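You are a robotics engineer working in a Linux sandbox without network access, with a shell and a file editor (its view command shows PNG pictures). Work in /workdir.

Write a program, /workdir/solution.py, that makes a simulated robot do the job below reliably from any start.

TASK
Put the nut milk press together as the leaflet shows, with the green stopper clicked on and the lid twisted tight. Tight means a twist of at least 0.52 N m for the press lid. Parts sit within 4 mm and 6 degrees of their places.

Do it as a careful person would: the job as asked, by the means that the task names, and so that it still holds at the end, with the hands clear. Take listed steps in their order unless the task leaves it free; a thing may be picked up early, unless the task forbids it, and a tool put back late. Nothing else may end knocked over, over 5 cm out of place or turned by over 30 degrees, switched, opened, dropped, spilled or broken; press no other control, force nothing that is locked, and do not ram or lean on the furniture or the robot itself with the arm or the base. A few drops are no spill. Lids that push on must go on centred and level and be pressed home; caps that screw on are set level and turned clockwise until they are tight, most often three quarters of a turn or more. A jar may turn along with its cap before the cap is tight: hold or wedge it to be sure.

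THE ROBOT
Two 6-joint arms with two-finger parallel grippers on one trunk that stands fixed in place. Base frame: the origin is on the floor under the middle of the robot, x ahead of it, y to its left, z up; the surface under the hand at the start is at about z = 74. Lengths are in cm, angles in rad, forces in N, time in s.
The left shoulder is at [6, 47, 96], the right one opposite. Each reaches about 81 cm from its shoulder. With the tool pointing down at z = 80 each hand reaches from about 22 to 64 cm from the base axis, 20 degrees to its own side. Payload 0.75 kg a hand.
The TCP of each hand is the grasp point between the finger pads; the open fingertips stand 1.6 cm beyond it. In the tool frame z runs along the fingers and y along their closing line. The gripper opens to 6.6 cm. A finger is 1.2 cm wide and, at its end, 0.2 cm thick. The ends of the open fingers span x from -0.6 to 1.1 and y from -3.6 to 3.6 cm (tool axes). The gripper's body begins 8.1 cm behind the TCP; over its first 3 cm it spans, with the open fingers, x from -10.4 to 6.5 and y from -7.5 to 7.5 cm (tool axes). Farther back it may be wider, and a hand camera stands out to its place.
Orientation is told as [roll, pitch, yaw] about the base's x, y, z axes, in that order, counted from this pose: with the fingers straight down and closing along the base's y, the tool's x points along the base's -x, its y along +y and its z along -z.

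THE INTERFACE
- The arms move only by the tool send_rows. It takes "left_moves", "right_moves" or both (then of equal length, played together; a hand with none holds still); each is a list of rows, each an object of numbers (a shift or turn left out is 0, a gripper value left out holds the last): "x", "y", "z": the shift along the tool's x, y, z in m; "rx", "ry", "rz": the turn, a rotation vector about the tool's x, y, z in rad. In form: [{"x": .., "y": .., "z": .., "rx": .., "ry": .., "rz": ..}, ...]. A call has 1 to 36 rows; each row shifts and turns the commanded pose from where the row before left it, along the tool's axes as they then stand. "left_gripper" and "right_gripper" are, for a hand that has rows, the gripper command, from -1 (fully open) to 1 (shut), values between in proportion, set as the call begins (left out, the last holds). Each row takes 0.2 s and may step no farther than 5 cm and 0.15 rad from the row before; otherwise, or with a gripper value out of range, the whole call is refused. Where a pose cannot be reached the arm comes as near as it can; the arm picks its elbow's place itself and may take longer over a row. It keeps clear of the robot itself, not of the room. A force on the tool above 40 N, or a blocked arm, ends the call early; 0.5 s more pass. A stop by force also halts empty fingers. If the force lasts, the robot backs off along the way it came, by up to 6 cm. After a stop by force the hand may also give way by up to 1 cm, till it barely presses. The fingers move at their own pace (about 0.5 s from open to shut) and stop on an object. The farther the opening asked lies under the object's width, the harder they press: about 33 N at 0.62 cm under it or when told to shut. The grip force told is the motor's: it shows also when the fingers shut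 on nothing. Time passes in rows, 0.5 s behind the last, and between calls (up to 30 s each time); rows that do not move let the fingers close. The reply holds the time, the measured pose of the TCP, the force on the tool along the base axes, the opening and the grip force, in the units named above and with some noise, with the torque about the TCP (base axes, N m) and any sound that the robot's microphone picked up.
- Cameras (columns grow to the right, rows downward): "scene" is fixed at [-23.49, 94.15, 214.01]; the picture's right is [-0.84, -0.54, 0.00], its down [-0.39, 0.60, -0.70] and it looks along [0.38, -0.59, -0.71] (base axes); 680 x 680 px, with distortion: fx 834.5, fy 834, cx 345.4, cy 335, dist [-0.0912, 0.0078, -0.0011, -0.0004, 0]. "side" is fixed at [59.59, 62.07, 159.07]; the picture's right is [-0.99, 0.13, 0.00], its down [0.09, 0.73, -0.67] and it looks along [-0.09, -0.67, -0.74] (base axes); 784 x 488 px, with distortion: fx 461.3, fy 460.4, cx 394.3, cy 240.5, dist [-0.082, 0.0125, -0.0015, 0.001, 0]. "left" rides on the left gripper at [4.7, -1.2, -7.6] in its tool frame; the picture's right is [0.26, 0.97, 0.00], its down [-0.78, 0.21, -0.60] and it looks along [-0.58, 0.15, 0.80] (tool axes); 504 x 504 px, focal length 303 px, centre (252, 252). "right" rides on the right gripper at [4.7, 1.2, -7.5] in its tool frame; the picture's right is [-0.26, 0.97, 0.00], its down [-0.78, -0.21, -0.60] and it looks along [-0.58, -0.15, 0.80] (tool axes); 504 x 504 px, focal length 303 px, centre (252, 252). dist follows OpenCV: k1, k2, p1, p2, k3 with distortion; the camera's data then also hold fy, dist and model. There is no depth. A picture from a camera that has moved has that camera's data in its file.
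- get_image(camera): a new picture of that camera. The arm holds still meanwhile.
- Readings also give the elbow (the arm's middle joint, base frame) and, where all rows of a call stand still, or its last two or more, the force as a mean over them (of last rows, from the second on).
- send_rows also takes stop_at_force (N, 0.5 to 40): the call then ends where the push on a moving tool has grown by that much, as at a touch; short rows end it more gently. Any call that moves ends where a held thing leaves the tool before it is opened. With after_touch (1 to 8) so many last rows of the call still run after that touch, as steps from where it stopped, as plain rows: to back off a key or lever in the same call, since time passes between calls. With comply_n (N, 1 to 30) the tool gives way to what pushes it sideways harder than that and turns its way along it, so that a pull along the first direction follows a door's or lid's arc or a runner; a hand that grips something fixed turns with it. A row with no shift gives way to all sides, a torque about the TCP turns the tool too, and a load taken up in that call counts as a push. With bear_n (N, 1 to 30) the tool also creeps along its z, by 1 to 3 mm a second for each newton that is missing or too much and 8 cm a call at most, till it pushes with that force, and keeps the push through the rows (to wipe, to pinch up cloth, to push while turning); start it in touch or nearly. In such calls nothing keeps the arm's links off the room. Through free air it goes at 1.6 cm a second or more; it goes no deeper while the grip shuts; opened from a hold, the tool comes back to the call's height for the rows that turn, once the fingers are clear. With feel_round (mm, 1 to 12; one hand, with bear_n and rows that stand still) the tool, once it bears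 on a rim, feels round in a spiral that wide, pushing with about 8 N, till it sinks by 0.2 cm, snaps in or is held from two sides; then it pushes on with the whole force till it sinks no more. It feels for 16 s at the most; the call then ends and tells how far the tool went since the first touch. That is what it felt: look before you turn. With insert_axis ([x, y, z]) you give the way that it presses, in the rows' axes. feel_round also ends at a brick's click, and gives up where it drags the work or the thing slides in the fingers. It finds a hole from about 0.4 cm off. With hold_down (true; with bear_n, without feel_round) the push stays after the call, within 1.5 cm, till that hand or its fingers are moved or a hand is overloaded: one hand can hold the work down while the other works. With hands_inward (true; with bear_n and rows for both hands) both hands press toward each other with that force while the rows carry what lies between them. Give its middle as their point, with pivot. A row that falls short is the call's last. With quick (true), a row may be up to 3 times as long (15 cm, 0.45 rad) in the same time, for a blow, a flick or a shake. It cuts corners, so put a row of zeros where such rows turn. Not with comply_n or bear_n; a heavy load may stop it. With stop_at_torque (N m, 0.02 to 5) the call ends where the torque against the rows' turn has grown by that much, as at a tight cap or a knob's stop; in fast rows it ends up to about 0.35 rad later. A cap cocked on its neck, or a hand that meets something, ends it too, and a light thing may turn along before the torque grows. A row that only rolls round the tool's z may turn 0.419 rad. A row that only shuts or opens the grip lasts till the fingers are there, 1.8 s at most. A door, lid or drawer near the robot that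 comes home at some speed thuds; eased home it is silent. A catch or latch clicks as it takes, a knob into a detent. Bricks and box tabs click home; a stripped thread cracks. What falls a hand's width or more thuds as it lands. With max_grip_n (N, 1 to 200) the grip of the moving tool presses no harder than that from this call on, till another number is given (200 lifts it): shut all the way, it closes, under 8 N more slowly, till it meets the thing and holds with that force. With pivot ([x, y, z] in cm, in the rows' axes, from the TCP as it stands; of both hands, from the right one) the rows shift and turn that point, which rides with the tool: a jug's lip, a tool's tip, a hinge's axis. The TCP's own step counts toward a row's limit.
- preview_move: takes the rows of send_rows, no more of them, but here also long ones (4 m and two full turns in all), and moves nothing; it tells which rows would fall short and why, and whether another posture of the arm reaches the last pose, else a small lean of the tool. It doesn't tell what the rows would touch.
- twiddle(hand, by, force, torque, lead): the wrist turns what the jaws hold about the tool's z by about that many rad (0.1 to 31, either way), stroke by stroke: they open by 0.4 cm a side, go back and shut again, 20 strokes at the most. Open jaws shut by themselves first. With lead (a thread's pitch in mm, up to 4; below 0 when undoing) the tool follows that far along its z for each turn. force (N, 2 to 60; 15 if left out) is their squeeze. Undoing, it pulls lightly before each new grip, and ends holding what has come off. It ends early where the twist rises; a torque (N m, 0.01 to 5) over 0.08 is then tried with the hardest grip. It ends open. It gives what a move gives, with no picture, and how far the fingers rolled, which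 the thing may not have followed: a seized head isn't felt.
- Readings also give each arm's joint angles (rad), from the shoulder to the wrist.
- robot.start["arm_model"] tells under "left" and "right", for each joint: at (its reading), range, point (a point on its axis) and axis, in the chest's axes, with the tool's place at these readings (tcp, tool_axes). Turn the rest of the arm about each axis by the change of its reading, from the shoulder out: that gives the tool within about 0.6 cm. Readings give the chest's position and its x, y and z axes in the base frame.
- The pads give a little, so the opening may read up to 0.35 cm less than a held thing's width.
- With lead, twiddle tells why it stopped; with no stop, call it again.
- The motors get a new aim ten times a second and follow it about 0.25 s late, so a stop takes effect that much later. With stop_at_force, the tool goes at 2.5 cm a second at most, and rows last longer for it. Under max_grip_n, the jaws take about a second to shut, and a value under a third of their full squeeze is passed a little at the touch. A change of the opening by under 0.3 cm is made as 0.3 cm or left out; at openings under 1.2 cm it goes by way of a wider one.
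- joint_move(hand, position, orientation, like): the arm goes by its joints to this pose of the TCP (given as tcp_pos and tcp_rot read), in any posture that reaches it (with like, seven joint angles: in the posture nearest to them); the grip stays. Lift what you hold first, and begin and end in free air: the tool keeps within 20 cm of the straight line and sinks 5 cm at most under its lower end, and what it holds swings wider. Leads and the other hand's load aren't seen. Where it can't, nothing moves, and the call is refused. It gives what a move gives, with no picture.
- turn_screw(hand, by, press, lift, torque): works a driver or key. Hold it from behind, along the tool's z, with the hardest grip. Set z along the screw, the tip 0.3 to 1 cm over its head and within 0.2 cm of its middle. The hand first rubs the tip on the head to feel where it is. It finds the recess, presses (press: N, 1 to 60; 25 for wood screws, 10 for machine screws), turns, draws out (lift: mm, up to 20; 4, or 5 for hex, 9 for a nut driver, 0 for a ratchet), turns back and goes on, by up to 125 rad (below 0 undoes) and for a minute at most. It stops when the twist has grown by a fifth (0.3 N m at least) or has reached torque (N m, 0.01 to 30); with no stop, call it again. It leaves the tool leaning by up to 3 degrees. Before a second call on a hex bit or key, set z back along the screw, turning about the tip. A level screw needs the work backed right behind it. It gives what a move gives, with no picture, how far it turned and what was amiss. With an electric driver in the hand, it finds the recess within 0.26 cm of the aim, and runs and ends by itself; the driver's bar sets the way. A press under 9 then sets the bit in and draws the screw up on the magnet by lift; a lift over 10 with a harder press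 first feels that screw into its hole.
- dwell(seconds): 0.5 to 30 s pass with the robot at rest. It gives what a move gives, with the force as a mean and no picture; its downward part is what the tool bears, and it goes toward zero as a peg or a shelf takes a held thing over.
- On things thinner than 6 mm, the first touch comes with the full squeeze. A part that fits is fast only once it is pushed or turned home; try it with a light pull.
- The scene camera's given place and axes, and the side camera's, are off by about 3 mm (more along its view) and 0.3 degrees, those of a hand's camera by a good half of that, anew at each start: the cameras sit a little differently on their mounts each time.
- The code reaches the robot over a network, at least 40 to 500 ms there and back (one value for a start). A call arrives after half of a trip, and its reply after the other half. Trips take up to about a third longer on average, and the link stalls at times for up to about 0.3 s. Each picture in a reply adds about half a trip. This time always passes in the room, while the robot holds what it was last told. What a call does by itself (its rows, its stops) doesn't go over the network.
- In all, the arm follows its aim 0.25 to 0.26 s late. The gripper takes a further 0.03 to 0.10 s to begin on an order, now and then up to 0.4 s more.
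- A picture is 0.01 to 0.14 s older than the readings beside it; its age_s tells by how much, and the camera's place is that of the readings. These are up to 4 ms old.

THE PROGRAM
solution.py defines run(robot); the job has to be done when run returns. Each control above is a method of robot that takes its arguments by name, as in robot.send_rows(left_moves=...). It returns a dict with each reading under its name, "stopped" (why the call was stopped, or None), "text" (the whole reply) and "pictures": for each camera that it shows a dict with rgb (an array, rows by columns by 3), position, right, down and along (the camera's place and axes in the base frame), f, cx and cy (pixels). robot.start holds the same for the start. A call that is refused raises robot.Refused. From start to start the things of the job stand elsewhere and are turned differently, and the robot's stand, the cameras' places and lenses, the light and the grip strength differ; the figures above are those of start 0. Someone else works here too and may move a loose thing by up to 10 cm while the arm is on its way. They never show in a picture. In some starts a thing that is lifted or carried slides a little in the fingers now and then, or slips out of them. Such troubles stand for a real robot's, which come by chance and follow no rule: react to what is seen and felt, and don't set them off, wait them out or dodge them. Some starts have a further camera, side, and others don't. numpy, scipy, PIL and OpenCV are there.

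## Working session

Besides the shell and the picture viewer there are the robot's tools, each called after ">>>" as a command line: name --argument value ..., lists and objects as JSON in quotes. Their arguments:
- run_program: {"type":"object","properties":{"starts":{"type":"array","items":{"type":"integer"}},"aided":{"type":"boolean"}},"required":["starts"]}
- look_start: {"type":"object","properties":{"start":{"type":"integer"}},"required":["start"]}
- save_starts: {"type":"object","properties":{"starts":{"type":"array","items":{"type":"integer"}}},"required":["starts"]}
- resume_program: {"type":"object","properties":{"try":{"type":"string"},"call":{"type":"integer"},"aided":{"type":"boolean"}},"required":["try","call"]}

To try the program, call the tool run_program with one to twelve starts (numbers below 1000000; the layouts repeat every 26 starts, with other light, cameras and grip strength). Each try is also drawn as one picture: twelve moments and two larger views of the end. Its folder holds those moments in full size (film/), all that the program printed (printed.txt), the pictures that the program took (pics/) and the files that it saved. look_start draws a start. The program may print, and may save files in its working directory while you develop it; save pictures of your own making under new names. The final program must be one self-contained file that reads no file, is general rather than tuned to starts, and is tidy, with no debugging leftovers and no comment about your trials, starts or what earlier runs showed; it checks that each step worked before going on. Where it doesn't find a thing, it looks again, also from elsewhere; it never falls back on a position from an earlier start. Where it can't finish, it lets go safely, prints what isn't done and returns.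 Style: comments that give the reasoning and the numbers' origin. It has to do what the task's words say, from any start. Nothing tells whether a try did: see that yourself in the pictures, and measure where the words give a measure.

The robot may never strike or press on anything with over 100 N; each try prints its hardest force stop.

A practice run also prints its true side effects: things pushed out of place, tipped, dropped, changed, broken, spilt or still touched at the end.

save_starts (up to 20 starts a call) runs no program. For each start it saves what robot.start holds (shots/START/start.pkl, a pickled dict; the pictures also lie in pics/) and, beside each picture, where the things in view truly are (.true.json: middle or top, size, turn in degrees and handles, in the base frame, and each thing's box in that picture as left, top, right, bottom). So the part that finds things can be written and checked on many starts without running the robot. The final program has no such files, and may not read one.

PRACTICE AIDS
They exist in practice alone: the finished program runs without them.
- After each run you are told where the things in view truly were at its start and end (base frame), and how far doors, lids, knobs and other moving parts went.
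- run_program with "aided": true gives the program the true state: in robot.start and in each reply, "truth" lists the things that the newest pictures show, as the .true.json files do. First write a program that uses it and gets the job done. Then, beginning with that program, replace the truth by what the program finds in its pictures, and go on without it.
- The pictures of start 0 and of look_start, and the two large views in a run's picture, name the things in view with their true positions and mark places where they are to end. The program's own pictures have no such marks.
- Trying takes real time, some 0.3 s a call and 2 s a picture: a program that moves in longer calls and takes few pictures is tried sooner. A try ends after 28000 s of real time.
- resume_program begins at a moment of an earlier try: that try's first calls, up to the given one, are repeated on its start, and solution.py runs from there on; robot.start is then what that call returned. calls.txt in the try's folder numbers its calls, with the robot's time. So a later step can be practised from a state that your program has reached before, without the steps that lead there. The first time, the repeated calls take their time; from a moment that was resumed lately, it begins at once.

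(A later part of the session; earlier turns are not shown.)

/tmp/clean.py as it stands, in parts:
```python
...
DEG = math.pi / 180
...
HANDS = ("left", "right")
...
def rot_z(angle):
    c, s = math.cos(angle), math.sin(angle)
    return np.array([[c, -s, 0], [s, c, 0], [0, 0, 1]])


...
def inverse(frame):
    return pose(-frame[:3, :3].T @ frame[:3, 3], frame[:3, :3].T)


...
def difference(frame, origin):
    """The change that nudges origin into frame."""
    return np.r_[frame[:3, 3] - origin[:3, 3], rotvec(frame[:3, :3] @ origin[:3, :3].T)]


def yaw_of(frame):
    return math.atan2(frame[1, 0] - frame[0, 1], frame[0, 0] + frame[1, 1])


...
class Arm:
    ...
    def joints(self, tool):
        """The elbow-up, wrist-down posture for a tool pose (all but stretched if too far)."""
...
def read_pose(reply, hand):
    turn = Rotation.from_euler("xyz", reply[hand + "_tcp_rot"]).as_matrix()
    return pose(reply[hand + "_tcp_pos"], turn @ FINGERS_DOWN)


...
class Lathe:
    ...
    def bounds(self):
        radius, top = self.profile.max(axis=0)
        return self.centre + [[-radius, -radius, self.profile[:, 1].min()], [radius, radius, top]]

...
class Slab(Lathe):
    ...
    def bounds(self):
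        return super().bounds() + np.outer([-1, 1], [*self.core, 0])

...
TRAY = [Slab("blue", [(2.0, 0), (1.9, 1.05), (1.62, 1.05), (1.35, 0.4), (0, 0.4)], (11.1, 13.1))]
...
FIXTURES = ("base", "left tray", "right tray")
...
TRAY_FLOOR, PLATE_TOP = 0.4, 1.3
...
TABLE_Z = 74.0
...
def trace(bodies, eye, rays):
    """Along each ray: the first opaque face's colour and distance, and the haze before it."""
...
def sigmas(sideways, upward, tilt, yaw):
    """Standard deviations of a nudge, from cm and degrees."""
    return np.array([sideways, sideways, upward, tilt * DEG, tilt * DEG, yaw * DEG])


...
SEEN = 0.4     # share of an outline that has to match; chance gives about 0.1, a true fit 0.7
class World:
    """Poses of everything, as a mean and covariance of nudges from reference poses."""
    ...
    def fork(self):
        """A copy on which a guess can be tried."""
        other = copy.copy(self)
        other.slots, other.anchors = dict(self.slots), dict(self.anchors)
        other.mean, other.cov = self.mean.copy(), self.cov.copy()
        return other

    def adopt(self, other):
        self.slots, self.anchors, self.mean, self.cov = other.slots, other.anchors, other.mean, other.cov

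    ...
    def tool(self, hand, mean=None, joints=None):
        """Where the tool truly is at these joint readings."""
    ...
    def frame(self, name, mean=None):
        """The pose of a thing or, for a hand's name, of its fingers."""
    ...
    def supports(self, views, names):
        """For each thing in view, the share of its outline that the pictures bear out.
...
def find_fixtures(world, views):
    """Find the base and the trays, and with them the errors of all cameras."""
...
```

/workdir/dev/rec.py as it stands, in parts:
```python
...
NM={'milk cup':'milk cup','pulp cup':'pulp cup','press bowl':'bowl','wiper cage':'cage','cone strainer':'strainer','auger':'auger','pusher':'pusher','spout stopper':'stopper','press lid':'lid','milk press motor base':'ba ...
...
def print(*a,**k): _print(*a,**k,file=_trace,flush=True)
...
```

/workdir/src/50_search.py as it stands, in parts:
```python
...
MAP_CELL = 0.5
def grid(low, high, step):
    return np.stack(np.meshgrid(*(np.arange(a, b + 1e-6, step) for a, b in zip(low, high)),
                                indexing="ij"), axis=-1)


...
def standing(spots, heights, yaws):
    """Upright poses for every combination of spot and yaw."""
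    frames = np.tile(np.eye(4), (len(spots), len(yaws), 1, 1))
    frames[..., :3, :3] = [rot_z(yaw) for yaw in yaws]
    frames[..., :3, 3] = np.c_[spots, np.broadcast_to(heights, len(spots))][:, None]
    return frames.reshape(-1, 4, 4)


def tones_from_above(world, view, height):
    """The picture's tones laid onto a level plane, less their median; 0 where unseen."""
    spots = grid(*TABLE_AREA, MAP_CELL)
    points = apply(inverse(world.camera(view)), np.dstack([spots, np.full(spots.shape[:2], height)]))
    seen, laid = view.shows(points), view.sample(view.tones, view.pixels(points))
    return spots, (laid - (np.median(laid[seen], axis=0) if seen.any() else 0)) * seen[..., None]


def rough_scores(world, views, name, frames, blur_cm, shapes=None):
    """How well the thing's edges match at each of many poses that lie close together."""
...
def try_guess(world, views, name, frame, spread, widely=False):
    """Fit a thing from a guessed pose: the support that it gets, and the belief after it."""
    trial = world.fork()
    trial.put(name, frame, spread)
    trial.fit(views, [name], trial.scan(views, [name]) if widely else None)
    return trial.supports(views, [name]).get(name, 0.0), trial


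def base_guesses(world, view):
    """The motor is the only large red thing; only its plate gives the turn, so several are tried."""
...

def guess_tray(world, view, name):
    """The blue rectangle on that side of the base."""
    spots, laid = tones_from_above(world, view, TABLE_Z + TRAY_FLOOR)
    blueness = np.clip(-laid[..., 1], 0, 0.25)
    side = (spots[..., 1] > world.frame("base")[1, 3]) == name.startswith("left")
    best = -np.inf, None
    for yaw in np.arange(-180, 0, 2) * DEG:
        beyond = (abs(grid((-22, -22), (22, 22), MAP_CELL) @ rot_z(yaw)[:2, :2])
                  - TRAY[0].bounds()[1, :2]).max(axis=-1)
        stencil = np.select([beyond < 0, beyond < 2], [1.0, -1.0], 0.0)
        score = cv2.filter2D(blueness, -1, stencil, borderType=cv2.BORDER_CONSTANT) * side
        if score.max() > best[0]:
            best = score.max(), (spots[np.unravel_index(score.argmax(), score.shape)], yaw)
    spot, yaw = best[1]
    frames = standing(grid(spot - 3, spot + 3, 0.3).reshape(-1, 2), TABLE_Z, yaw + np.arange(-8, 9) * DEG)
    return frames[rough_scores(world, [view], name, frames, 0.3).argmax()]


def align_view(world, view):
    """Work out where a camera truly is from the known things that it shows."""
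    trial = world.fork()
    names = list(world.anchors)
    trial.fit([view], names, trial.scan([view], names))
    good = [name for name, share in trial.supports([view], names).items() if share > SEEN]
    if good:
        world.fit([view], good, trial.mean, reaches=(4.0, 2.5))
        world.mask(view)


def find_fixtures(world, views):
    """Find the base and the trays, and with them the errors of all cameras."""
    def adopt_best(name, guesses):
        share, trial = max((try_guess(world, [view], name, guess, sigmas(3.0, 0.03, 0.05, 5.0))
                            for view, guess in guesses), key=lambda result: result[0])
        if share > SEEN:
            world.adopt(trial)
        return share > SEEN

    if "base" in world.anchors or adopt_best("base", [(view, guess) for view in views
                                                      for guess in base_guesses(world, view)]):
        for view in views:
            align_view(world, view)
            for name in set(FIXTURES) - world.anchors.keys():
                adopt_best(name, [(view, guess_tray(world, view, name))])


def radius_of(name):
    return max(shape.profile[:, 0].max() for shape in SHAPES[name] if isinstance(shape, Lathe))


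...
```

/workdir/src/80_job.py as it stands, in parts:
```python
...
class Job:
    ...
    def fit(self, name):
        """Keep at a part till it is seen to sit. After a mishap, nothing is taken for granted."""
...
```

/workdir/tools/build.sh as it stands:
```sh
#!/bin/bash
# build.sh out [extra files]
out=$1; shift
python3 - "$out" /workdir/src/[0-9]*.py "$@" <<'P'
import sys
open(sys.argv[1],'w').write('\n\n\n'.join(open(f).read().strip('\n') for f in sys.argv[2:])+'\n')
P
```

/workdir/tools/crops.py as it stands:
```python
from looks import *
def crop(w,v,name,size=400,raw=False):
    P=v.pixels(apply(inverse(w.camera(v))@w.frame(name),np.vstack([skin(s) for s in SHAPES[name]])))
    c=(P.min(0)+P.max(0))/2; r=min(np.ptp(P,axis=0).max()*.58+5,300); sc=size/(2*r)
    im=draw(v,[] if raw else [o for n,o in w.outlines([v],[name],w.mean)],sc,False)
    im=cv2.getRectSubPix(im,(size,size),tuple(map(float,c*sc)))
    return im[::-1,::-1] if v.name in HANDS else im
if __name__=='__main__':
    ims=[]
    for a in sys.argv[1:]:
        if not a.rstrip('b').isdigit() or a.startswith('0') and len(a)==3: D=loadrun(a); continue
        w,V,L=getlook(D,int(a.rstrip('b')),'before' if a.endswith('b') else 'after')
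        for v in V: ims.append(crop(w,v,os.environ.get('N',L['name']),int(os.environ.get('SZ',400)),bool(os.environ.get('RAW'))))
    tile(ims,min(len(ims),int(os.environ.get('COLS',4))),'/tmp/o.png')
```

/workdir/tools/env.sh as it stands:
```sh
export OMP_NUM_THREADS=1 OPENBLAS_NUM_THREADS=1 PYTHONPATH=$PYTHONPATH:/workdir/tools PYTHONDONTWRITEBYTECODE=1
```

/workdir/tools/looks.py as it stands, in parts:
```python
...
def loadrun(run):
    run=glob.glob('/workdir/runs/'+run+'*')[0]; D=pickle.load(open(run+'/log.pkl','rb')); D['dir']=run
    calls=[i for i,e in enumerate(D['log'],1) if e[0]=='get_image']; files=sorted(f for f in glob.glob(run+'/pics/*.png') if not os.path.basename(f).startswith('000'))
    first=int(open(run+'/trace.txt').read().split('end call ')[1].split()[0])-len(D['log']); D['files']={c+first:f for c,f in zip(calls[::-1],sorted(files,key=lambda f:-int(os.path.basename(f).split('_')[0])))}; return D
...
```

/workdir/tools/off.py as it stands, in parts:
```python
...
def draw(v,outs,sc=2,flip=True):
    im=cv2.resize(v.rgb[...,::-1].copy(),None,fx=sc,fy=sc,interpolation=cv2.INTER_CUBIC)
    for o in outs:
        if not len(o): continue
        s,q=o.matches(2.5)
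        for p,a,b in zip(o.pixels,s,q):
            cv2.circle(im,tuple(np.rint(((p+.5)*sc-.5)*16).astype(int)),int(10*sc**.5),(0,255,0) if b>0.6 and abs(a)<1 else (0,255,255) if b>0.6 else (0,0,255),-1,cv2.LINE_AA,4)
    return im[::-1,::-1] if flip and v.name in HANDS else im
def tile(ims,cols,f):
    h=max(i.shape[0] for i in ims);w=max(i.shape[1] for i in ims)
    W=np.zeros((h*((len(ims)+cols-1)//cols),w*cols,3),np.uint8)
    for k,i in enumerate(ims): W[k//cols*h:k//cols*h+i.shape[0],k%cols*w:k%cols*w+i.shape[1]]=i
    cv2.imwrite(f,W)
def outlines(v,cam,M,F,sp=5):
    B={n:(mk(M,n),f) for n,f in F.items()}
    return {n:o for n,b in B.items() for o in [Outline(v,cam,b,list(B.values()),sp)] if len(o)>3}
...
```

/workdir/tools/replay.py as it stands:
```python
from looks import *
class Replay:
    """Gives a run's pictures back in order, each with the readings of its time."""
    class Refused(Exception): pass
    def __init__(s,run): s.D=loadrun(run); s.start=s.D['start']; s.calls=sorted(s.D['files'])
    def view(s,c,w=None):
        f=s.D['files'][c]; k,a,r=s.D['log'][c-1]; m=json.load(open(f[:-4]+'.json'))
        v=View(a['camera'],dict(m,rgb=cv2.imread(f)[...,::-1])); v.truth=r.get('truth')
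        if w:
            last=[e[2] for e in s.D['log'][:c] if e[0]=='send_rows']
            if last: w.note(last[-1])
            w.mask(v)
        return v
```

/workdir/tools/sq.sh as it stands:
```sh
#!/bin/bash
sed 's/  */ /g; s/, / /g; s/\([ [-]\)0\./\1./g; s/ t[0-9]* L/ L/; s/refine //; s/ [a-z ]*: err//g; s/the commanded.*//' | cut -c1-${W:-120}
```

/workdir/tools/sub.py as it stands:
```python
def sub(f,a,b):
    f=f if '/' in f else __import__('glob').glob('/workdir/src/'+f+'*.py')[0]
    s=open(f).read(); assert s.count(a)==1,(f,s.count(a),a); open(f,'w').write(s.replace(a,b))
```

```bash
cd /workdir; cat > tools/sum.sh <<'E'
#!/bin/bash
for d in runs/$1_*; do echo "# $d $(grep -h '^end' $d/trace.txt | cut -d' ' -f2-7)"; grep -hE "NOSIDE|Fitting|!!|twist x|Drawing" $d/trace.txt | grep -v "it sank\|snap\|click" | sed -E 's/.*twist x[0-9]* \[[^]]*, ([-0-9.]*)\].*/T\1/; s/the (left|right) arm.s move ended early//; s/; the comm.*//; s/  +/ /g' | cut -c1-${W:-110} | tr '\n' ' ' | cut -c1-900; echo; done
E
chmod +x tools/sum.sh; tools/sum.sh 021; sed -n '/== milk/,$p' runs/021_start11/trace.txt | head -32 | tools/sq.sh
```

```text
# runs/021_start1 call 474 t 833 cpu 152
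NOSIDE  !! call 148 ['the right went: [-0.38, -0.15, -0.01]']  !! call 217 ['stopped in row 4 (right hand): the held thing left the tool'] Fitting the strainer: (stopped in row 4 (right hand): the held thing left the tool T0.5 T0.58 T0.67 T0.73 T0.86 

# runs/021_start10 call 457 t 881 cpu 138
T0.53 T0.53 T0.5 T0.41 T0.31 T0.61 T0.84 T0.74 T0.91 

# runs/021_start11 call 236 t 476 cpu 117
NOSIDE  !! call 58 ["left hand out of reach, approached as far as the arm can: row 9 (row 9: the arm would meet the r Fitting the milk cup: (out of reach). Fitting the milk cup: the milk cup does not go in. Fitting the milk cup: the milk cup is not where it was. Fitting the milk cup: the milk cup is not where it was. Fitting the milk cup: the milk cup is not where it was. 

# runs/021_start12 call 420 t 894 cpu 120
NOSIDE T0.56 T0.77 T0.69 T0.79 T0.86 

# runs/021_start13 call 398 t 655 cpu 129
NOSIDE T0.41 T0.67 T1.12 Fitting the pusher: the pusher is not where it was. 

# runs/021_start14 call 410 t 753 cpu 131
NOSIDE  !! call 143 ['the right went: [-0.42, -0.22, -0.01]'] T0.79 T1.15 

# runs/021_start15 call 479 t 824 cpu 191
Fitting the bowl: the bowl is not where it was. Fitting the lid: the lid is not where it was. T0.64 T0.91 

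# runs/021_start9 call 496 t 812 cpu 149
Fitting the bowl: the bowl does not sit as it should.  !! call 317 ['stopped in row 4 (right hand): the held thing left the tool'] Fitting the auger: (stopped in row 4 (right hand): the held thing left the tool T0.36 T0.73 T1.07 

== milk cup call 41 t 83 cpu 32
 [45 L15] search milk cup .00 | 
 [49 L16] search milk cup .00 | 
 [52 L17] search milk cup .00 | 
 [56 L18] search milk cup .00 | 
 !! call 58 ["left hand out of reach approached as far as the arm can: row 9 (row 9: the arm would meet the robot's body
Fitting the milk cup: the left arm's move ended early (out of reach).
 [70 L19] search milk cup .00 | 
 [74 L20] search milk cup .00 | 
 [77 L21] search milk cup .00 | 
 [81 L22] search milk cup 1.00 [-1.07 -.81 -.01] tilt .0/0 | 
 plan milk cup: right cost 1.9 lean 30 last True
 [84 L23] milk cup .14 [-1.07 -.81 -.01] tilt .0/0 | 
 [85 L24] search milk cup 1.00 [-.9 -.45 .01] tilt .0/0 | 
 [88 L25] milk cup .58 [-.97 -.79 .01] tilt .0/0 | 
 [89] settle x1 [-.05 .03 .02]
 [90] settle x1 [.05 .03 .06]
 [91] grip right 5.56 F 31.1
 [93 L26] milk cup .67 [-1.01 -.82 .01] tilt .3/0 | 
 [97 L27] milk cup .41 [-.34 -.59 1.58] tilt .5/2 | [-.53 -.5 .01] tilt .0/0
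 [98] settle x1 [.07 .15 .07]
 [100 L28] milk cup .40 [-.36 -.56 1.63] tilt .3/2 | [-.52 -.49 .01] tilt .0/0
 [106] settle x6 [.3 .19 .59]
 [107] lower [.26 .17 1.25] [-3.8 -4.9 25.5] h 1.25
 [108] lower [.29 .21 1.4 ] [-4.1 -4.7 27.0] h 1.11
 [112 L29] milk cup .40 [-.42 -.47 1.45] tilt 3.7/3 | [-.52 -.48 .01] tilt .0/0
 [113] settle x1 [-.04 .16 -.08]
 [115 L30] milk cup .39 [-.36 -.42 1.42] tilt .0/1 | [-.51 -.48 .01] tilt .0/0
 [121] settle x6 [.1 .06 .42]
 [122] lower [.18 .14 1.2 ] [-7.3 -7.7 24.0] h 1.20
 [123] lower [.27 .29 1.37] [-3.6 -3.2 24.5] h 1.07
 [127 L31] milk cup .42 [-.33 -.34 1.44] tilt .6/1 | [-.51 -.48 .01] tilt .0/0
```

```bash
cd /workdir; . tools/env.sh; head -11 runs/021_start11/trace.txt | W=60 tools/sq.sh; SZ=260 COLS=6 RAW=1 python3 tools/crops.py 021_start11 22 25 26 27b; cp /tmp/o.png /tmp/o1.png;  SZ=260 COLS=6 python3 tools/crops.py 021_start11 22 25 26 27; cat > tools/vs.py <<'E'
import cv2,numpy as np
cv2.imwrite('/tmp/o.png',np.vstack([cv2.imread('/tmp/o1.png'),cv2.imread('/tmp/o.png')]))
E
python3 tools/vs.py
```

```text
NOSIDE
 [14 L0] search strainer 1.00 [-1.14 -1.06 -.01] tilt .0/0 |
 [14 L1] search cage 1.00 [-.46 -.51 -.01] tilt .0/0 yaw -92
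 [14 L2] search pulp cup 1.00 [-.23 -.44 -. ] tilt .0/0 | 
 [14 L3] search stopper 1.00 [-.52 -.55 -.01] tilt .0/0 | 
 [14 L4] search pusher 1.00 [-1.6 -.65 -.01] tilt .0/0 | 
 [14 L5] search auger 1.00 [-1.37 -1.38 .05] tilt .0/0 | 
 [14 L6] search milk cup .00 | 
 [14 L7] search bowl 1.00 [-.37 -.64 -.01] tilt .0/0 yaw -92
 [14 L8] search lid 1.00 [-1.01 -.62 .03] tilt .1/0 | 
== pulp cup call 14 t 23 cpu 26
```

View /tmp/o.png

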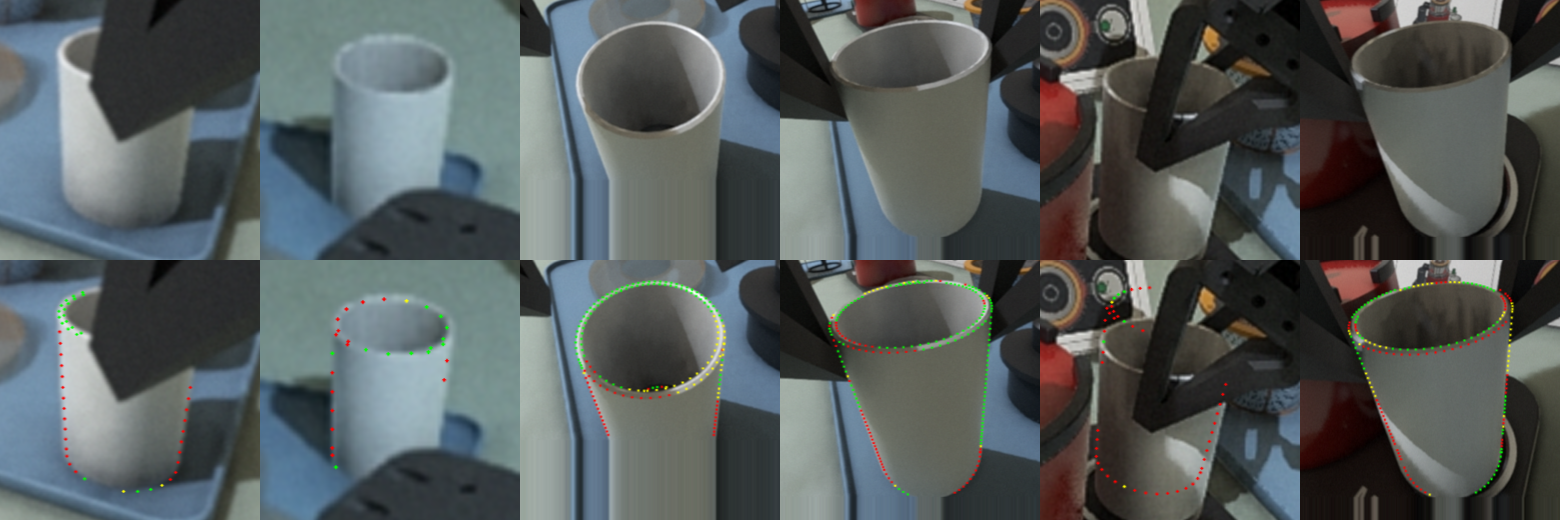

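```bash
cd /workdir; . tools/env.sh; SC=0.9 python3 tools/looks.py 021_start11 8; ls runs/021_start11/pics | grep png | head -16 | tr '\n' ' '
```

```text
000_left.png 000_right.png 000_scene.png 000_side.png 004_scene.png 005_left.png 006_right.png 010_scene.png 011_left.png 012_right.png 016_left.png 017_right.png 018_scene.png 020_left.png 024_left.png 030_left.png 
```

View /tmp/o.png

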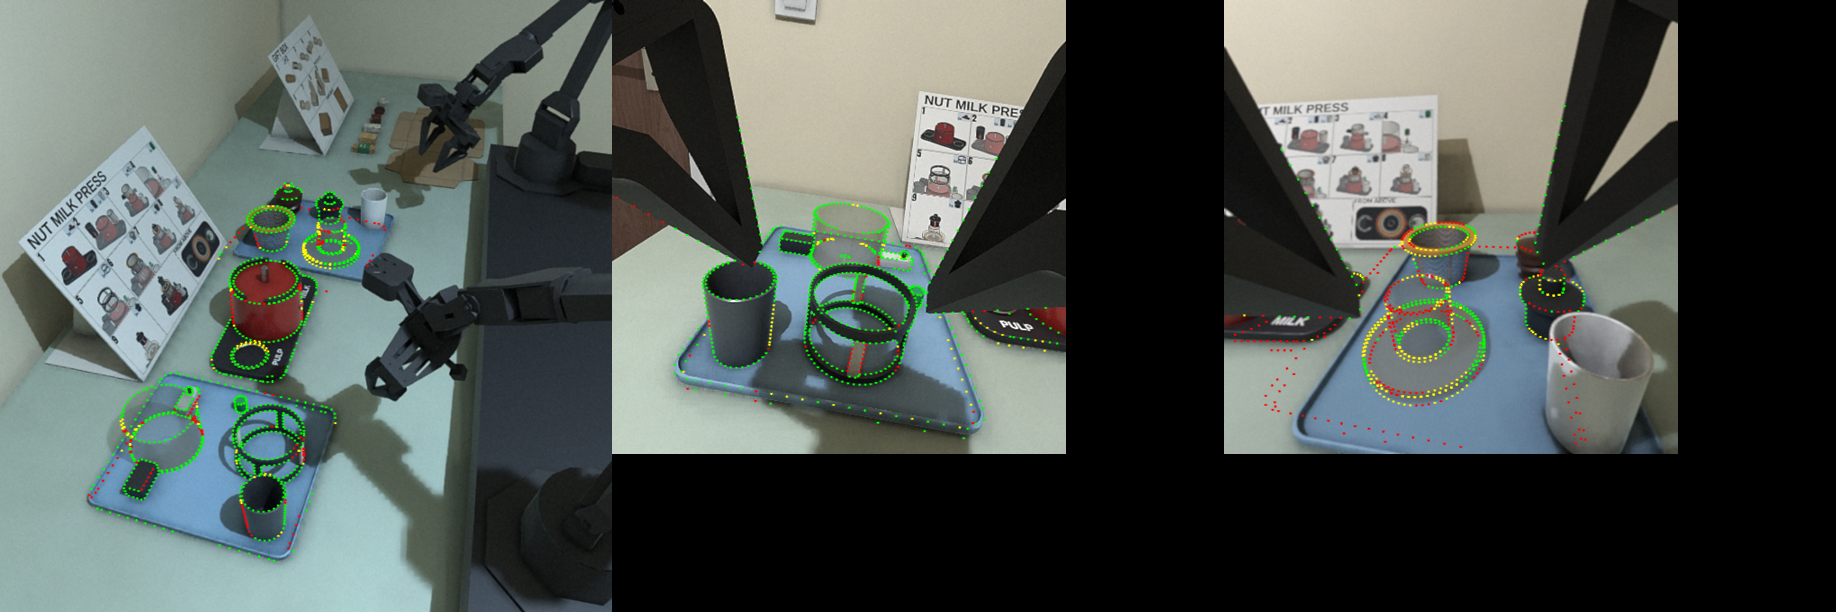

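```bash
cd /workdir; . tools/env.sh; cat > /tmp/sv.py <<'E'
from replay import *
import off
R=Replay('021_start11'); w=World(R.start); V=[R.view(c,w) for c in R.calls[:3]]
w.fit(V[1:],[],reaches=(22.,12.,6.,3.))
_t=off.try_guess
def tg(world,views,name,frame,spread,**k):
    s,t=_t(world,views,name,frame,spread,**k)
    if name!='base' or s>.4: print(views[0].name,name,frame[:2,3],round(yaw_of(frame)/DEG),'->%.2f'%s,t.frame(name)[:2,3],round(yaw_of(t.frame(name))/DEG))
    if name=='right tray' and views[0].name=='scene': ims.append(draw(views[0],[o for n,o in t.outlines(views,[name],t.mean)],3)[600:1000,700:1400])
    return s,t
off.try_guess=tg; ims=[]
find_fixtures(w,V)
V=[R.view(c,w) for c in R.calls[3:6]]; print(); find_fixtures(w,V)
tile(ims,2,'/tmp/o.png')
E
python3 /tmp/sv.py
```

```text
scene base [55.   7.5] -102 ->0.72 [55.21  6.91] -91
scene base [55.   7.5] -90 ->0.77 [55.22  7.02] -90
scene base [55.   7.5] -78 ->0.52 [55.18  7.11] -84
scene left tray [53.7 37.5] -93 ->0.72 [53.54 37.53] -92
scene right tray [ 55.1 -21.6] 175 ->0.25 [ 55.22 -21.7 ] 176
left right tray [38.3  9. ] -11 ->0.18 [38.5   9.78] -13
right right tray [ 53.7 -19.8] -97 ->0.34 [ 54.33 -20.16] -96

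scene right tray [ 51.8 -20.7] -6 ->0.22 [ 51.5  -20.64] -5
left right tray [46.5 10.5] -96 ->0.10 [46.49  9.98] -91
right right tray [ 54.9 -20. ] -104 ->0.48 [ 55.11 -19.91] -102
```

View /tmp/o.png

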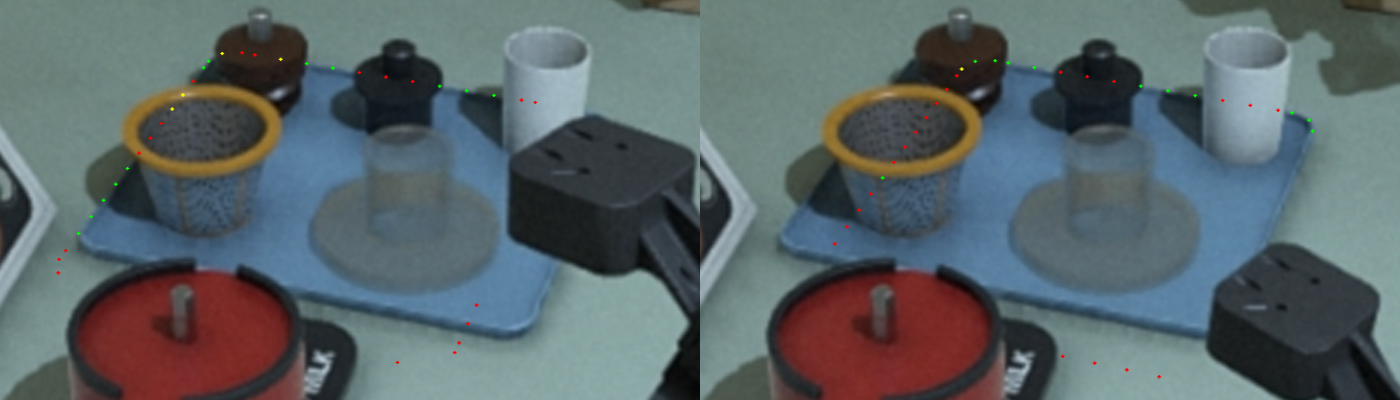

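```bash
cd /workdir; . tools/env.sh; python3 - <<'E'
from sub import sub
s=open('src/50_search.py').read()
a=s.index('def guess_tray'); b=s.index('def align_view')
s=s[:a]+'''def tray_guesses(world, view, name):
    """The blue rectangle on that side of the base; as it is nearly square, turned either way."""
    spots, laid = tones_from_above(world, view, TABLE_Z + TRAY_FLOOR)
    blueness = np.clip(-laid[..., 1], 0, 0.25)
    side = (spots[..., 1] > world.frame("base")[1, 3]) == name.startswith("left")
    for yaws in np.split(np.arange(-134, 46, 2) * DEG, 2):
        best = -np.inf, None
        for yaw in yaws:
            beyond = (abs(grid((-22, -22), (22, 22), MAP_CELL) @ rot_z(yaw)[:2, :2])
                      - TRAY[0].bounds()[1, :2]).max(axis=-1)
            stencil = np.select([beyond < 0, beyond < 2], [1.0, -1.0], 0.0)
            score = cv2.filter2D(blueness, -1, stencil, borderType=cv2.BORDER_CONSTANT) * side
            if score.max() > best[0]:
                best = score.max(), (spots[np.unravel_index(score.argmax(), score.shape)], yaw)
        spot, yaw = best[1]
        frames = standing(grid(spot - 3, spot + 3, 0.3).reshape(-1, 2), TABLE_Z, yaw + np.arange(-8, 9) * DEG)
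        yield frames[rough_scores(world, [view], name, frames, 0.3).argmax()]


'''+s[b:]
a=s.index('def find_fixtures'); b=s.index('def radius_of')
s=s[:a]+'''def find_fixtures(world, fixed, own):
    """Find the base and the trays, and with them the errors of all cameras.

    The fixed cameras are ten times better known than the hands', so they go first.
    """
    def adopt_best(name, guesses):
        share, trial = max((try_guess(world, [view], name, guess, sigmas(3.0, 0.03, 0.05, 5.0))
                            for view, guess in guesses), key=lambda result: result[0])
        if share > SEEN:
            world.adopt(trial)

    for views in (fixed, own):
        if "base" not in world.anchors:
            adopt_best("base", [(view, guess) for view in views for guess in base_guesses(world, view)])
        if "base" in world.anchors:
            for view in views:
                align_view(world, view)
            for name in sorted(set(FIXTURES) - world.anchors.keys()):
                adopt_best(name, [(view, guess) for view in views for guess in tray_guesses(world, view, name)])


'''+s[b:]
open('src/50_search.py','w').write(s)
E
cat > tools/sv.py <<'E'
from replay import *
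for run in sorted(glob.glob('runs/%s'%sys.argv[1])):
    R=Replay(run[5:]); w=World(R.start); n=next(i for i,c in enumerate(R.calls) if R.D['log'][c-1][1]['camera']=='right')+1
    V=[R.view(c,w) for c in R.calls[:n]]; own=V[-2:]; fixed=V[:1]
    w.fit(own,[],reaches=(22.,12.,6.,3.))
    w0=w.fork(); find_fixtures(w0,fixed,fixed); s0=w0.supports(fixed,list(w0.anchors))
    find_fixtures(w,fixed,own)
    g=World(R.start); g.__dict__.update(copy.deepcopy(R.D['looks'][-1]['after']))
    err=[difference(inverse(w.frame('base'))@w.tool(h),inverse(g.frame('base'))@g.tool(h,joints=w.joints[h])) for h in HANDS]
    print(run[5:],np.array(list(s0.values())),*[np.array(list(w.supports([v],list(w.anchors)).values())) for v in own],*['%.1fcm %.1fd'%(norm(e[:3]),norm(e[3:])/DEG) for e in err],flush=True)
E
python3 tools/sv.py '021*' > /tmp/a.txt 2>&1 & python3 tools/sv.py '019*' > /tmp/b.txt 2>&1; wait; cat /tmp/a.txt /tmp/b.txt
```

```text
021_start1 [0.82 0.74 0.61] [0.76 0.5 ] [0.22 0.52] 0.5cm 0.7d 0.3cm 0.2d
021_start10 [0.75 0.71] [0.77 0.69] [0.05] 0.6cm 0.6d 0.3cm 3.0d
021_start11 [0.75 0.69] [0.85 0.66] [0.   0.01] 0.2cm 0.4d 1.5cm 7.6d
021_start12 [0.78 0.61 0.46] [0.72 0.59] [0.71 0.48] 0.4cm 0.1d 0.7cm 1.5d
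021_start13 [0.72 0.42 0.6 ] [0.58 0.6 ] [0.62 0.46] 0.4cm 0.7d 0.3cm 0.1d
021_start14 [0.82 0.74 0.61] [0.76 0.5 ] [0.22 0.52] 0.5cm 0.7d 0.3cm 0.2d
021_start15 [0.75 0.5  0.51] [0.71 0.77] [0.6  0.45] 0.3cm 0.4d 0.1cm 0.5d
021_start9 [0.79 0.45] [0.68 0.62] [0.77 0.48] 0.4cm 1.1d 0.3cm 0.2d
019_start1 [0.76 0.78 0.47] [0.83 0.47] [0.02] 0.6cm 0.4d 1.4cm 3.5d
019_start2 [0.8  0.49] [0.64 0.62] [0.8  0.45] 0.4cm 0.2d 0.4cm 0.8d
019_start3 [0.82 0.66 0.44] [0.81 0.57] [0.43] 0.2cm 0.2d 0.3cm 0.3d
019_start4 [0.83 0.64 0.57] [0.78 0.63] [0.64 0.46] 0.4cm 0.8d 0.3cm 0.1d
019_start5 [0.77 0.63] [0.79 0.6 ] [0.46] 0.5cm 0.6d 1.0cm 4.0d
019_start6 [0.81 0.62 0.54] [0.28 0.57] [0.78 0.47] 0.4cm 0.5d 0.3cm 0.6d
019_start7 [0.77 0.69 0.41] [0.67 0.65] [0.75 0.52] 0.6cm 0.3d 0.2cm 0.2d
019_start8 [0.77 0.68 0.49] [0.71] [0.87 0.43] 0.5cm 0.4d 0.3cm 0.4d
```

>>> save_starts --starts '[26,27,28,29,30,31,32,33,34,35,36,37,38,39,40,41,1040,1041,520003,260004]'

```text
shots/26: start.pkl, pics/000_scene.true.json, pics/000_right.true.json, pics/000_left.true.json, pics/000_side.true.json
shots/27: start.pkl, pics/000_scene.true.json, pics/000_right.true.json, pics/000_left.true.json, pics/000_side.true.json
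shots/28: start.pkl, pics/000_scene.true.json, pics/000_right.true.json, pics/000_left.true.json, pics/000_side.true.json
shots/29: start.pkl, pics/000_scene.true.json, pics/000_right.true.json, pics/000_left.true.json, pics/000_side.true.json
shots/30: start.pkl, pics/000_scene.true.json, pics/000_right.true.json, pics/000_left.true.json, pics/000_side.true.json
shots/31: start.pkl, pics/000_scene.true.json, pics/000_right.true.json, pics/000_left.true.json, pics/000_side.true.json
shots/32: start.pkl, pics/000_scene.true.json, pics/000_right.true.json, pics/000_left.true.json, pics/000_side.true.json
shots/33: start.pkl, pics/000_scene.true.json, pics/000_right.true.json, pics/000_left.true.json, pics/000_side.true.json
shots/34: start.pkl, pics/000_scene.true.json, pics/000_right.true.json, pics/000_left.true.json, pics/000_side.true.json
shots/35: start.pkl, pics/000_scene.true.json, pics/000_right.true.json, pics/000_left.true.json, pics/000_side.true.json
shots/36: start.pkl, pics/000_scene.true.json, pics/000_right.true.json, pics/000_left.true.json, pics/000_side.true.json
shots/37: start.pkl, pics/000_scene.true.json, pics/000_right.true.json, pics/000_left.true.json, pics/000_side.true.json
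shots/38: start.pkl, pics/000_scene.true.json, pics/000_right.true.json, pics/000_left.true.json, pics/000_side.true.json
shots/39: start.pkl, pics/000_scene.true.json, pics/000_right.true.json, pics/000_left.true.json, pics/000_side.true.json
shots/40: start.pkl, pics/000_scene.true.json, pics/000_right.true.json, pics/000_left.true.json, pics/000_side.true.json
shots/41: start.pkl, pics/000_scene.true.json, pics/000_right.true.json, pics/000_left.true.json, pics/000_side.true.json
shots/1040: start.pkl, pics/000_scene.true.json, pics/000_right.true.json, pics/000_left.true.json, pics/000_side.true.json
shots/1041: start.pkl, pics/000_scene.true.json, pics/000_right.true.json, pics/000_left.true.json, pics/000_side.true.json
shots/520003: start.pkl, pics/000_scene.true.json, pics/000_right.true.json, pics/000_left.true.json, pics/000_side.true.json
shots/260004: start.pkl, pics/000_scene.true.json, pics/000_right.true.json, pics/000_left.true.json, pics/000_side.true.json
```

```bash
cd /workdir; . tools/env.sh; sed -i "s|run=glob.glob('/workdir/runs/'+run+'\*')\[0\]|run=sorted(glob.glob('/workdir/runs/'+run+'*'))[0]|" tools/looks.py; for r in 13 15; do grep -B4 -A2 "not where" runs/021_start$r/trace.txt | tools/sq.sh; done; grep -B9 "bowl does not" runs/021_start9/trace.txt | tools/sq.sh
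```

```text
 plan pusher: right cost 3.9 lean 40 last True
 [341 L67] pusher .72 [-.53 -.49 .01] tilt .0/0 | 
 [344 L68] pusher .09 [ 6.38 -.5 .01] tilt .0/0 | 
 [345 L69] search pusher .00 [ 6.48 -.5 .01] tilt .0/0 | 
Fitting the pusher: the pusher is not where it was.
 [357 L70] search pusher 1.00 [-.56 -.38 . ] tilt .0/0 | 
 plan pusher: right cost 3.9 lean 40 last True
 plan bowl: left cost 1.9 lean 30 last True
 [70 L21] bowl .71 [-.24 .21 .01] tilt .0/0 yaw -87.3/-87.0 | 
 [73 L22] bowl .01 [ 2.56 -.89 .02] tilt .0/0 yaw -87.3/-87.0 | 
 [75 L23] search bowl .00 [ 2.56 -.89 .02] tilt .0/0 yaw -87.3/-87.0 | 
Fitting the bowl: the bowl is not where it was.
 [87 L24] pulp cup .84 [-.29 .27 .02] tilt .3/0 | [-.3 .23 .01] tilt .0/0
 SEAT pulp cup True [-.02 -.09 -.01] true [55.5 13.3 79.2]
--
 [302] lower [ .02 -. .01] [.4 .9 1.9] h -16.11
 plan lid: left cost 2.8 lean 35 last True
 [311 L67] lid .25 [-.49 .17 . ] tilt .0/0 | 
 [313 L68] search lid .00 [-.49 .17 . ] tilt .0/0 | 
Fitting the lid: the lid is not where it was.
 [326 L69] search lid 1.00 [-.39 .18 .01] tilt .0/0 | 
 plan lid: left cost 2.9 lean 35 last True
 [94] settle x6 [-1.21 1.01 -.54]
 [95] lower [-.98 .84 .32] [-5.3 4.5 2.3] h 2.96
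 [96] lower [-.89 .74 .57] [-3.3 2.8 2.6] h 2.94
 [97] lower [-.62 .34 .76] [-2.1 1.0 3.4] h 2.32
 [98] lower [-.51 .5 .27] [.0 .0 -.8] h 1.50
 [99] lower [-.34 .41 .25] [.3 .2 -.1] h .34
 [100] lower [-.3 .36 .46] [-4.0 5.0 1.8] h .24
 [106 L26] bowl .63 [ .1 .07 -.02] tilt 3.7/4 yaw -92.1/-92.0 | [ .1 .13 -. ] tilt .0/0
 SEAT bowl True [-.09 .02 .36] true [55.4 -1.7 87.9]
Fitting the bowl: the bowl does not sit as it should.
```

```bash
cd /workdir; . tools/env.sh; cat tools/calls.py; grep -B7 "settle x6 \[-1.21" runs/021_start9/trace.txt | tools/sq.sh; python3 - <<'E'
from looks import *
D=loadrun('021_start9'); w=World(D['start'])
for i in range(86,96):
    k,a,r=D['log'][i-1]
    if k=='send_rows':
        T=read_pose(r,'left'); t={NM.get(x['name']):x for x in r.get('truth',[])}['bowl']; print(i,len(a['left_moves']),T[:3,3],(w.arms['left'].joints(T)/DEG).round(1),r['left_force'],t['centre'],t['tilt'])
E
grep -h "settle x[56]" runs/021*/trace.txt | wc -l; grep -h "settle x" runs/021*/trace.txt | wc -l;  grep -B1 "settle x6" runs/021_start{1,9,10,12,13,14,15}/trace.txt | cut -d: -f2- | sed 's/.*refine \([a-z ]*\).*/\1/' | tools/sq.sh | tr -d '\n'
```

```text
from looks import *
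D=loadrun(sys.argv[1]); first=int(open(D['dir']+'/trace.txt').read().split('end call ')[1].split()[0])-len(D['log'])
for i,(k,a,r) in enumerate(D['log'],first+1):
    if int(sys.argv[2])<=i<=int(sys.argv[3]):
        if k=='get_image':
            T=[(t['centre'],t['yaw'],t['tilt']) for t in r.get('truth',[]) if NM.get(t['name']) in sys.argv[4:]]
            if T: print(i,'  pic',a['camera'],T)
            continue
        h='left' if 'left_moves' in a else 'right'; T=read_pose(r,h)
        print(i,h[0],len(a[h+'_moves']),np.array(r[h+'_tcp_pos']),(np.array(r[h+'_tcp_rot'])/DEG).round(1),'F',np.array(r[h+'_force']),'w',r[h+'_gripper_width'],*[f'{x}={np.round(y,2)}' for x,y in a.items() if 'moves' not in x and 'axis' not in x])
 [76] settle x1 [-.08 .05 -.08]
 [77] settle x1 [-.1 .06 -.04]
 [78] grip left .31 F 33.0
 [80 L23] bowl .35 [ .06 .13 -.03] tilt 1.3/1 yaw -77.1/-77.0 | 
 [85 L24] bowl .61 [ .13 .14 -.07] tilt .2/0 yaw -89.8/-90.0 | [ .09 .14 -. ] tilt .0/0
 [86] settle x1 [-.19 .13 -.13]
 [88 L25] bowl .35 [ .02 .16 -.23] tilt 5.1/4 yaw -91.8/-92.0 | [ .09 .13 -. ] tilt .0/0
 [94] settle x6 [-1.21 1.01 -.54]
86 9 [50.17 -1.8  94.97] [-40.3  56.8  25.4 -26.4  75.9  45.9] [-5.0, 4.5, -2.2] [55.2, -2.0, 91.8] 4
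89 8 [49.56 -1.02 93.97] [-41.2  56.4  26.3 -22.3  78.1  42.6] [6.5, -5.3, 0.4] [54.6, -0.8, 90.7] 1
90 10 [49.5  -1.06 94.32] [-41.3  56.6  25.3 -22.1  78.9  41.5] [-4.7, 5.1, -3.3] [54.5, -0.8, 91.0] 2
91 11 [49.35 -1.04 94.33] [-41.4  56.6  25.3 -22.2  79.4  41.7] [-4.6, 3.1, -2.1] [54.3, -0.8, 91.0] 2
92 11 [49.46 -1.07 94.43] [-41.4  55.9  26.6 -22.2  78.   41.8] [-0.7, 1.8, -1.0] [54.5, -0.8, 91.1] 2
93 11 [49.37 -1.1  94.13] [-41.4  56.8  25.3 -22.3  79.1  41.8] [-4.5, 4.6, -2.1] [54.3, -0.9, 90.8] 2
94 11 [49.42 -1.13 94.11] [-41.3  56.8  25.3 -22.4  79.   41.9] [-4.7, 4.1, -1.3] [54.4, -0.9, 90.8] 2
95 4 [49.67 -1.33 93.92] [-41.3  57.1  25.3 -22.4  78.1  42.4] [-5.3, 4.5, 2.3] [54.7, -1.2, 90.7] 0
15
364
 err [ .02 .16 -.23] tilt 5.1/4 yaw -91.8/-92.0 | [ .09 .13 -. ] tilt .0/0 [94] settle x6 [-1.21 1.01 -.54]-- err [.13 .09 . ] tilt .5/0 yaw -89.8/-90.0 | [ .09 .04 -. ] tilt .2/0 yaw -90.1/-90.0 [262] settle x6 [ .03 .07 -.41]-- err [-.1 -.19 .02] tilt .2/0 yaw -90.6/-90.0 | [-.17 -.2 -.01] tilt .0/0 [92] settle x6 [-.02 .02 -.06]
```

```bash
cd /workdir; ls; wc -l src/*; cat dev/cfg.json; cat tools/build.sh; ls runs | tail -12
```

```text
__pycache__
dev
pics
runs
shots
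solution.py
src
start0
tools
    16 src/00_head.py
   159 src/10_geometry.py
   146 src/20_shapes.py
    87 src/25_models.py
   227 src/30_vision.py
   253 src/40_world.py
   190 src/50_search.py
    70 src/55_parts.py
   244 src/58_planning.py
   151 src/60_motion.py
    70 src/70_eyes.py
   120 src/75_hands.py
   359 src/80_job.py
  2092 total
{"noside":1}
#!/bin/bash
# build.sh out [extra files]
out=$1; shift
python3 - "$out" /workdir/src/[0-9]*.py "$@" <<'P'
import sys
open(sys.argv[1],'w').write('\n\n\n'.join(open(f).read().strip('\n') for f in sys.argv[2:])+'\n')
P
019_start6
019_start7
019_start8
020_start8
021_start1
021_start10
021_start11
021_start12
021_start13
021_start14
021_start15
021_start9
```

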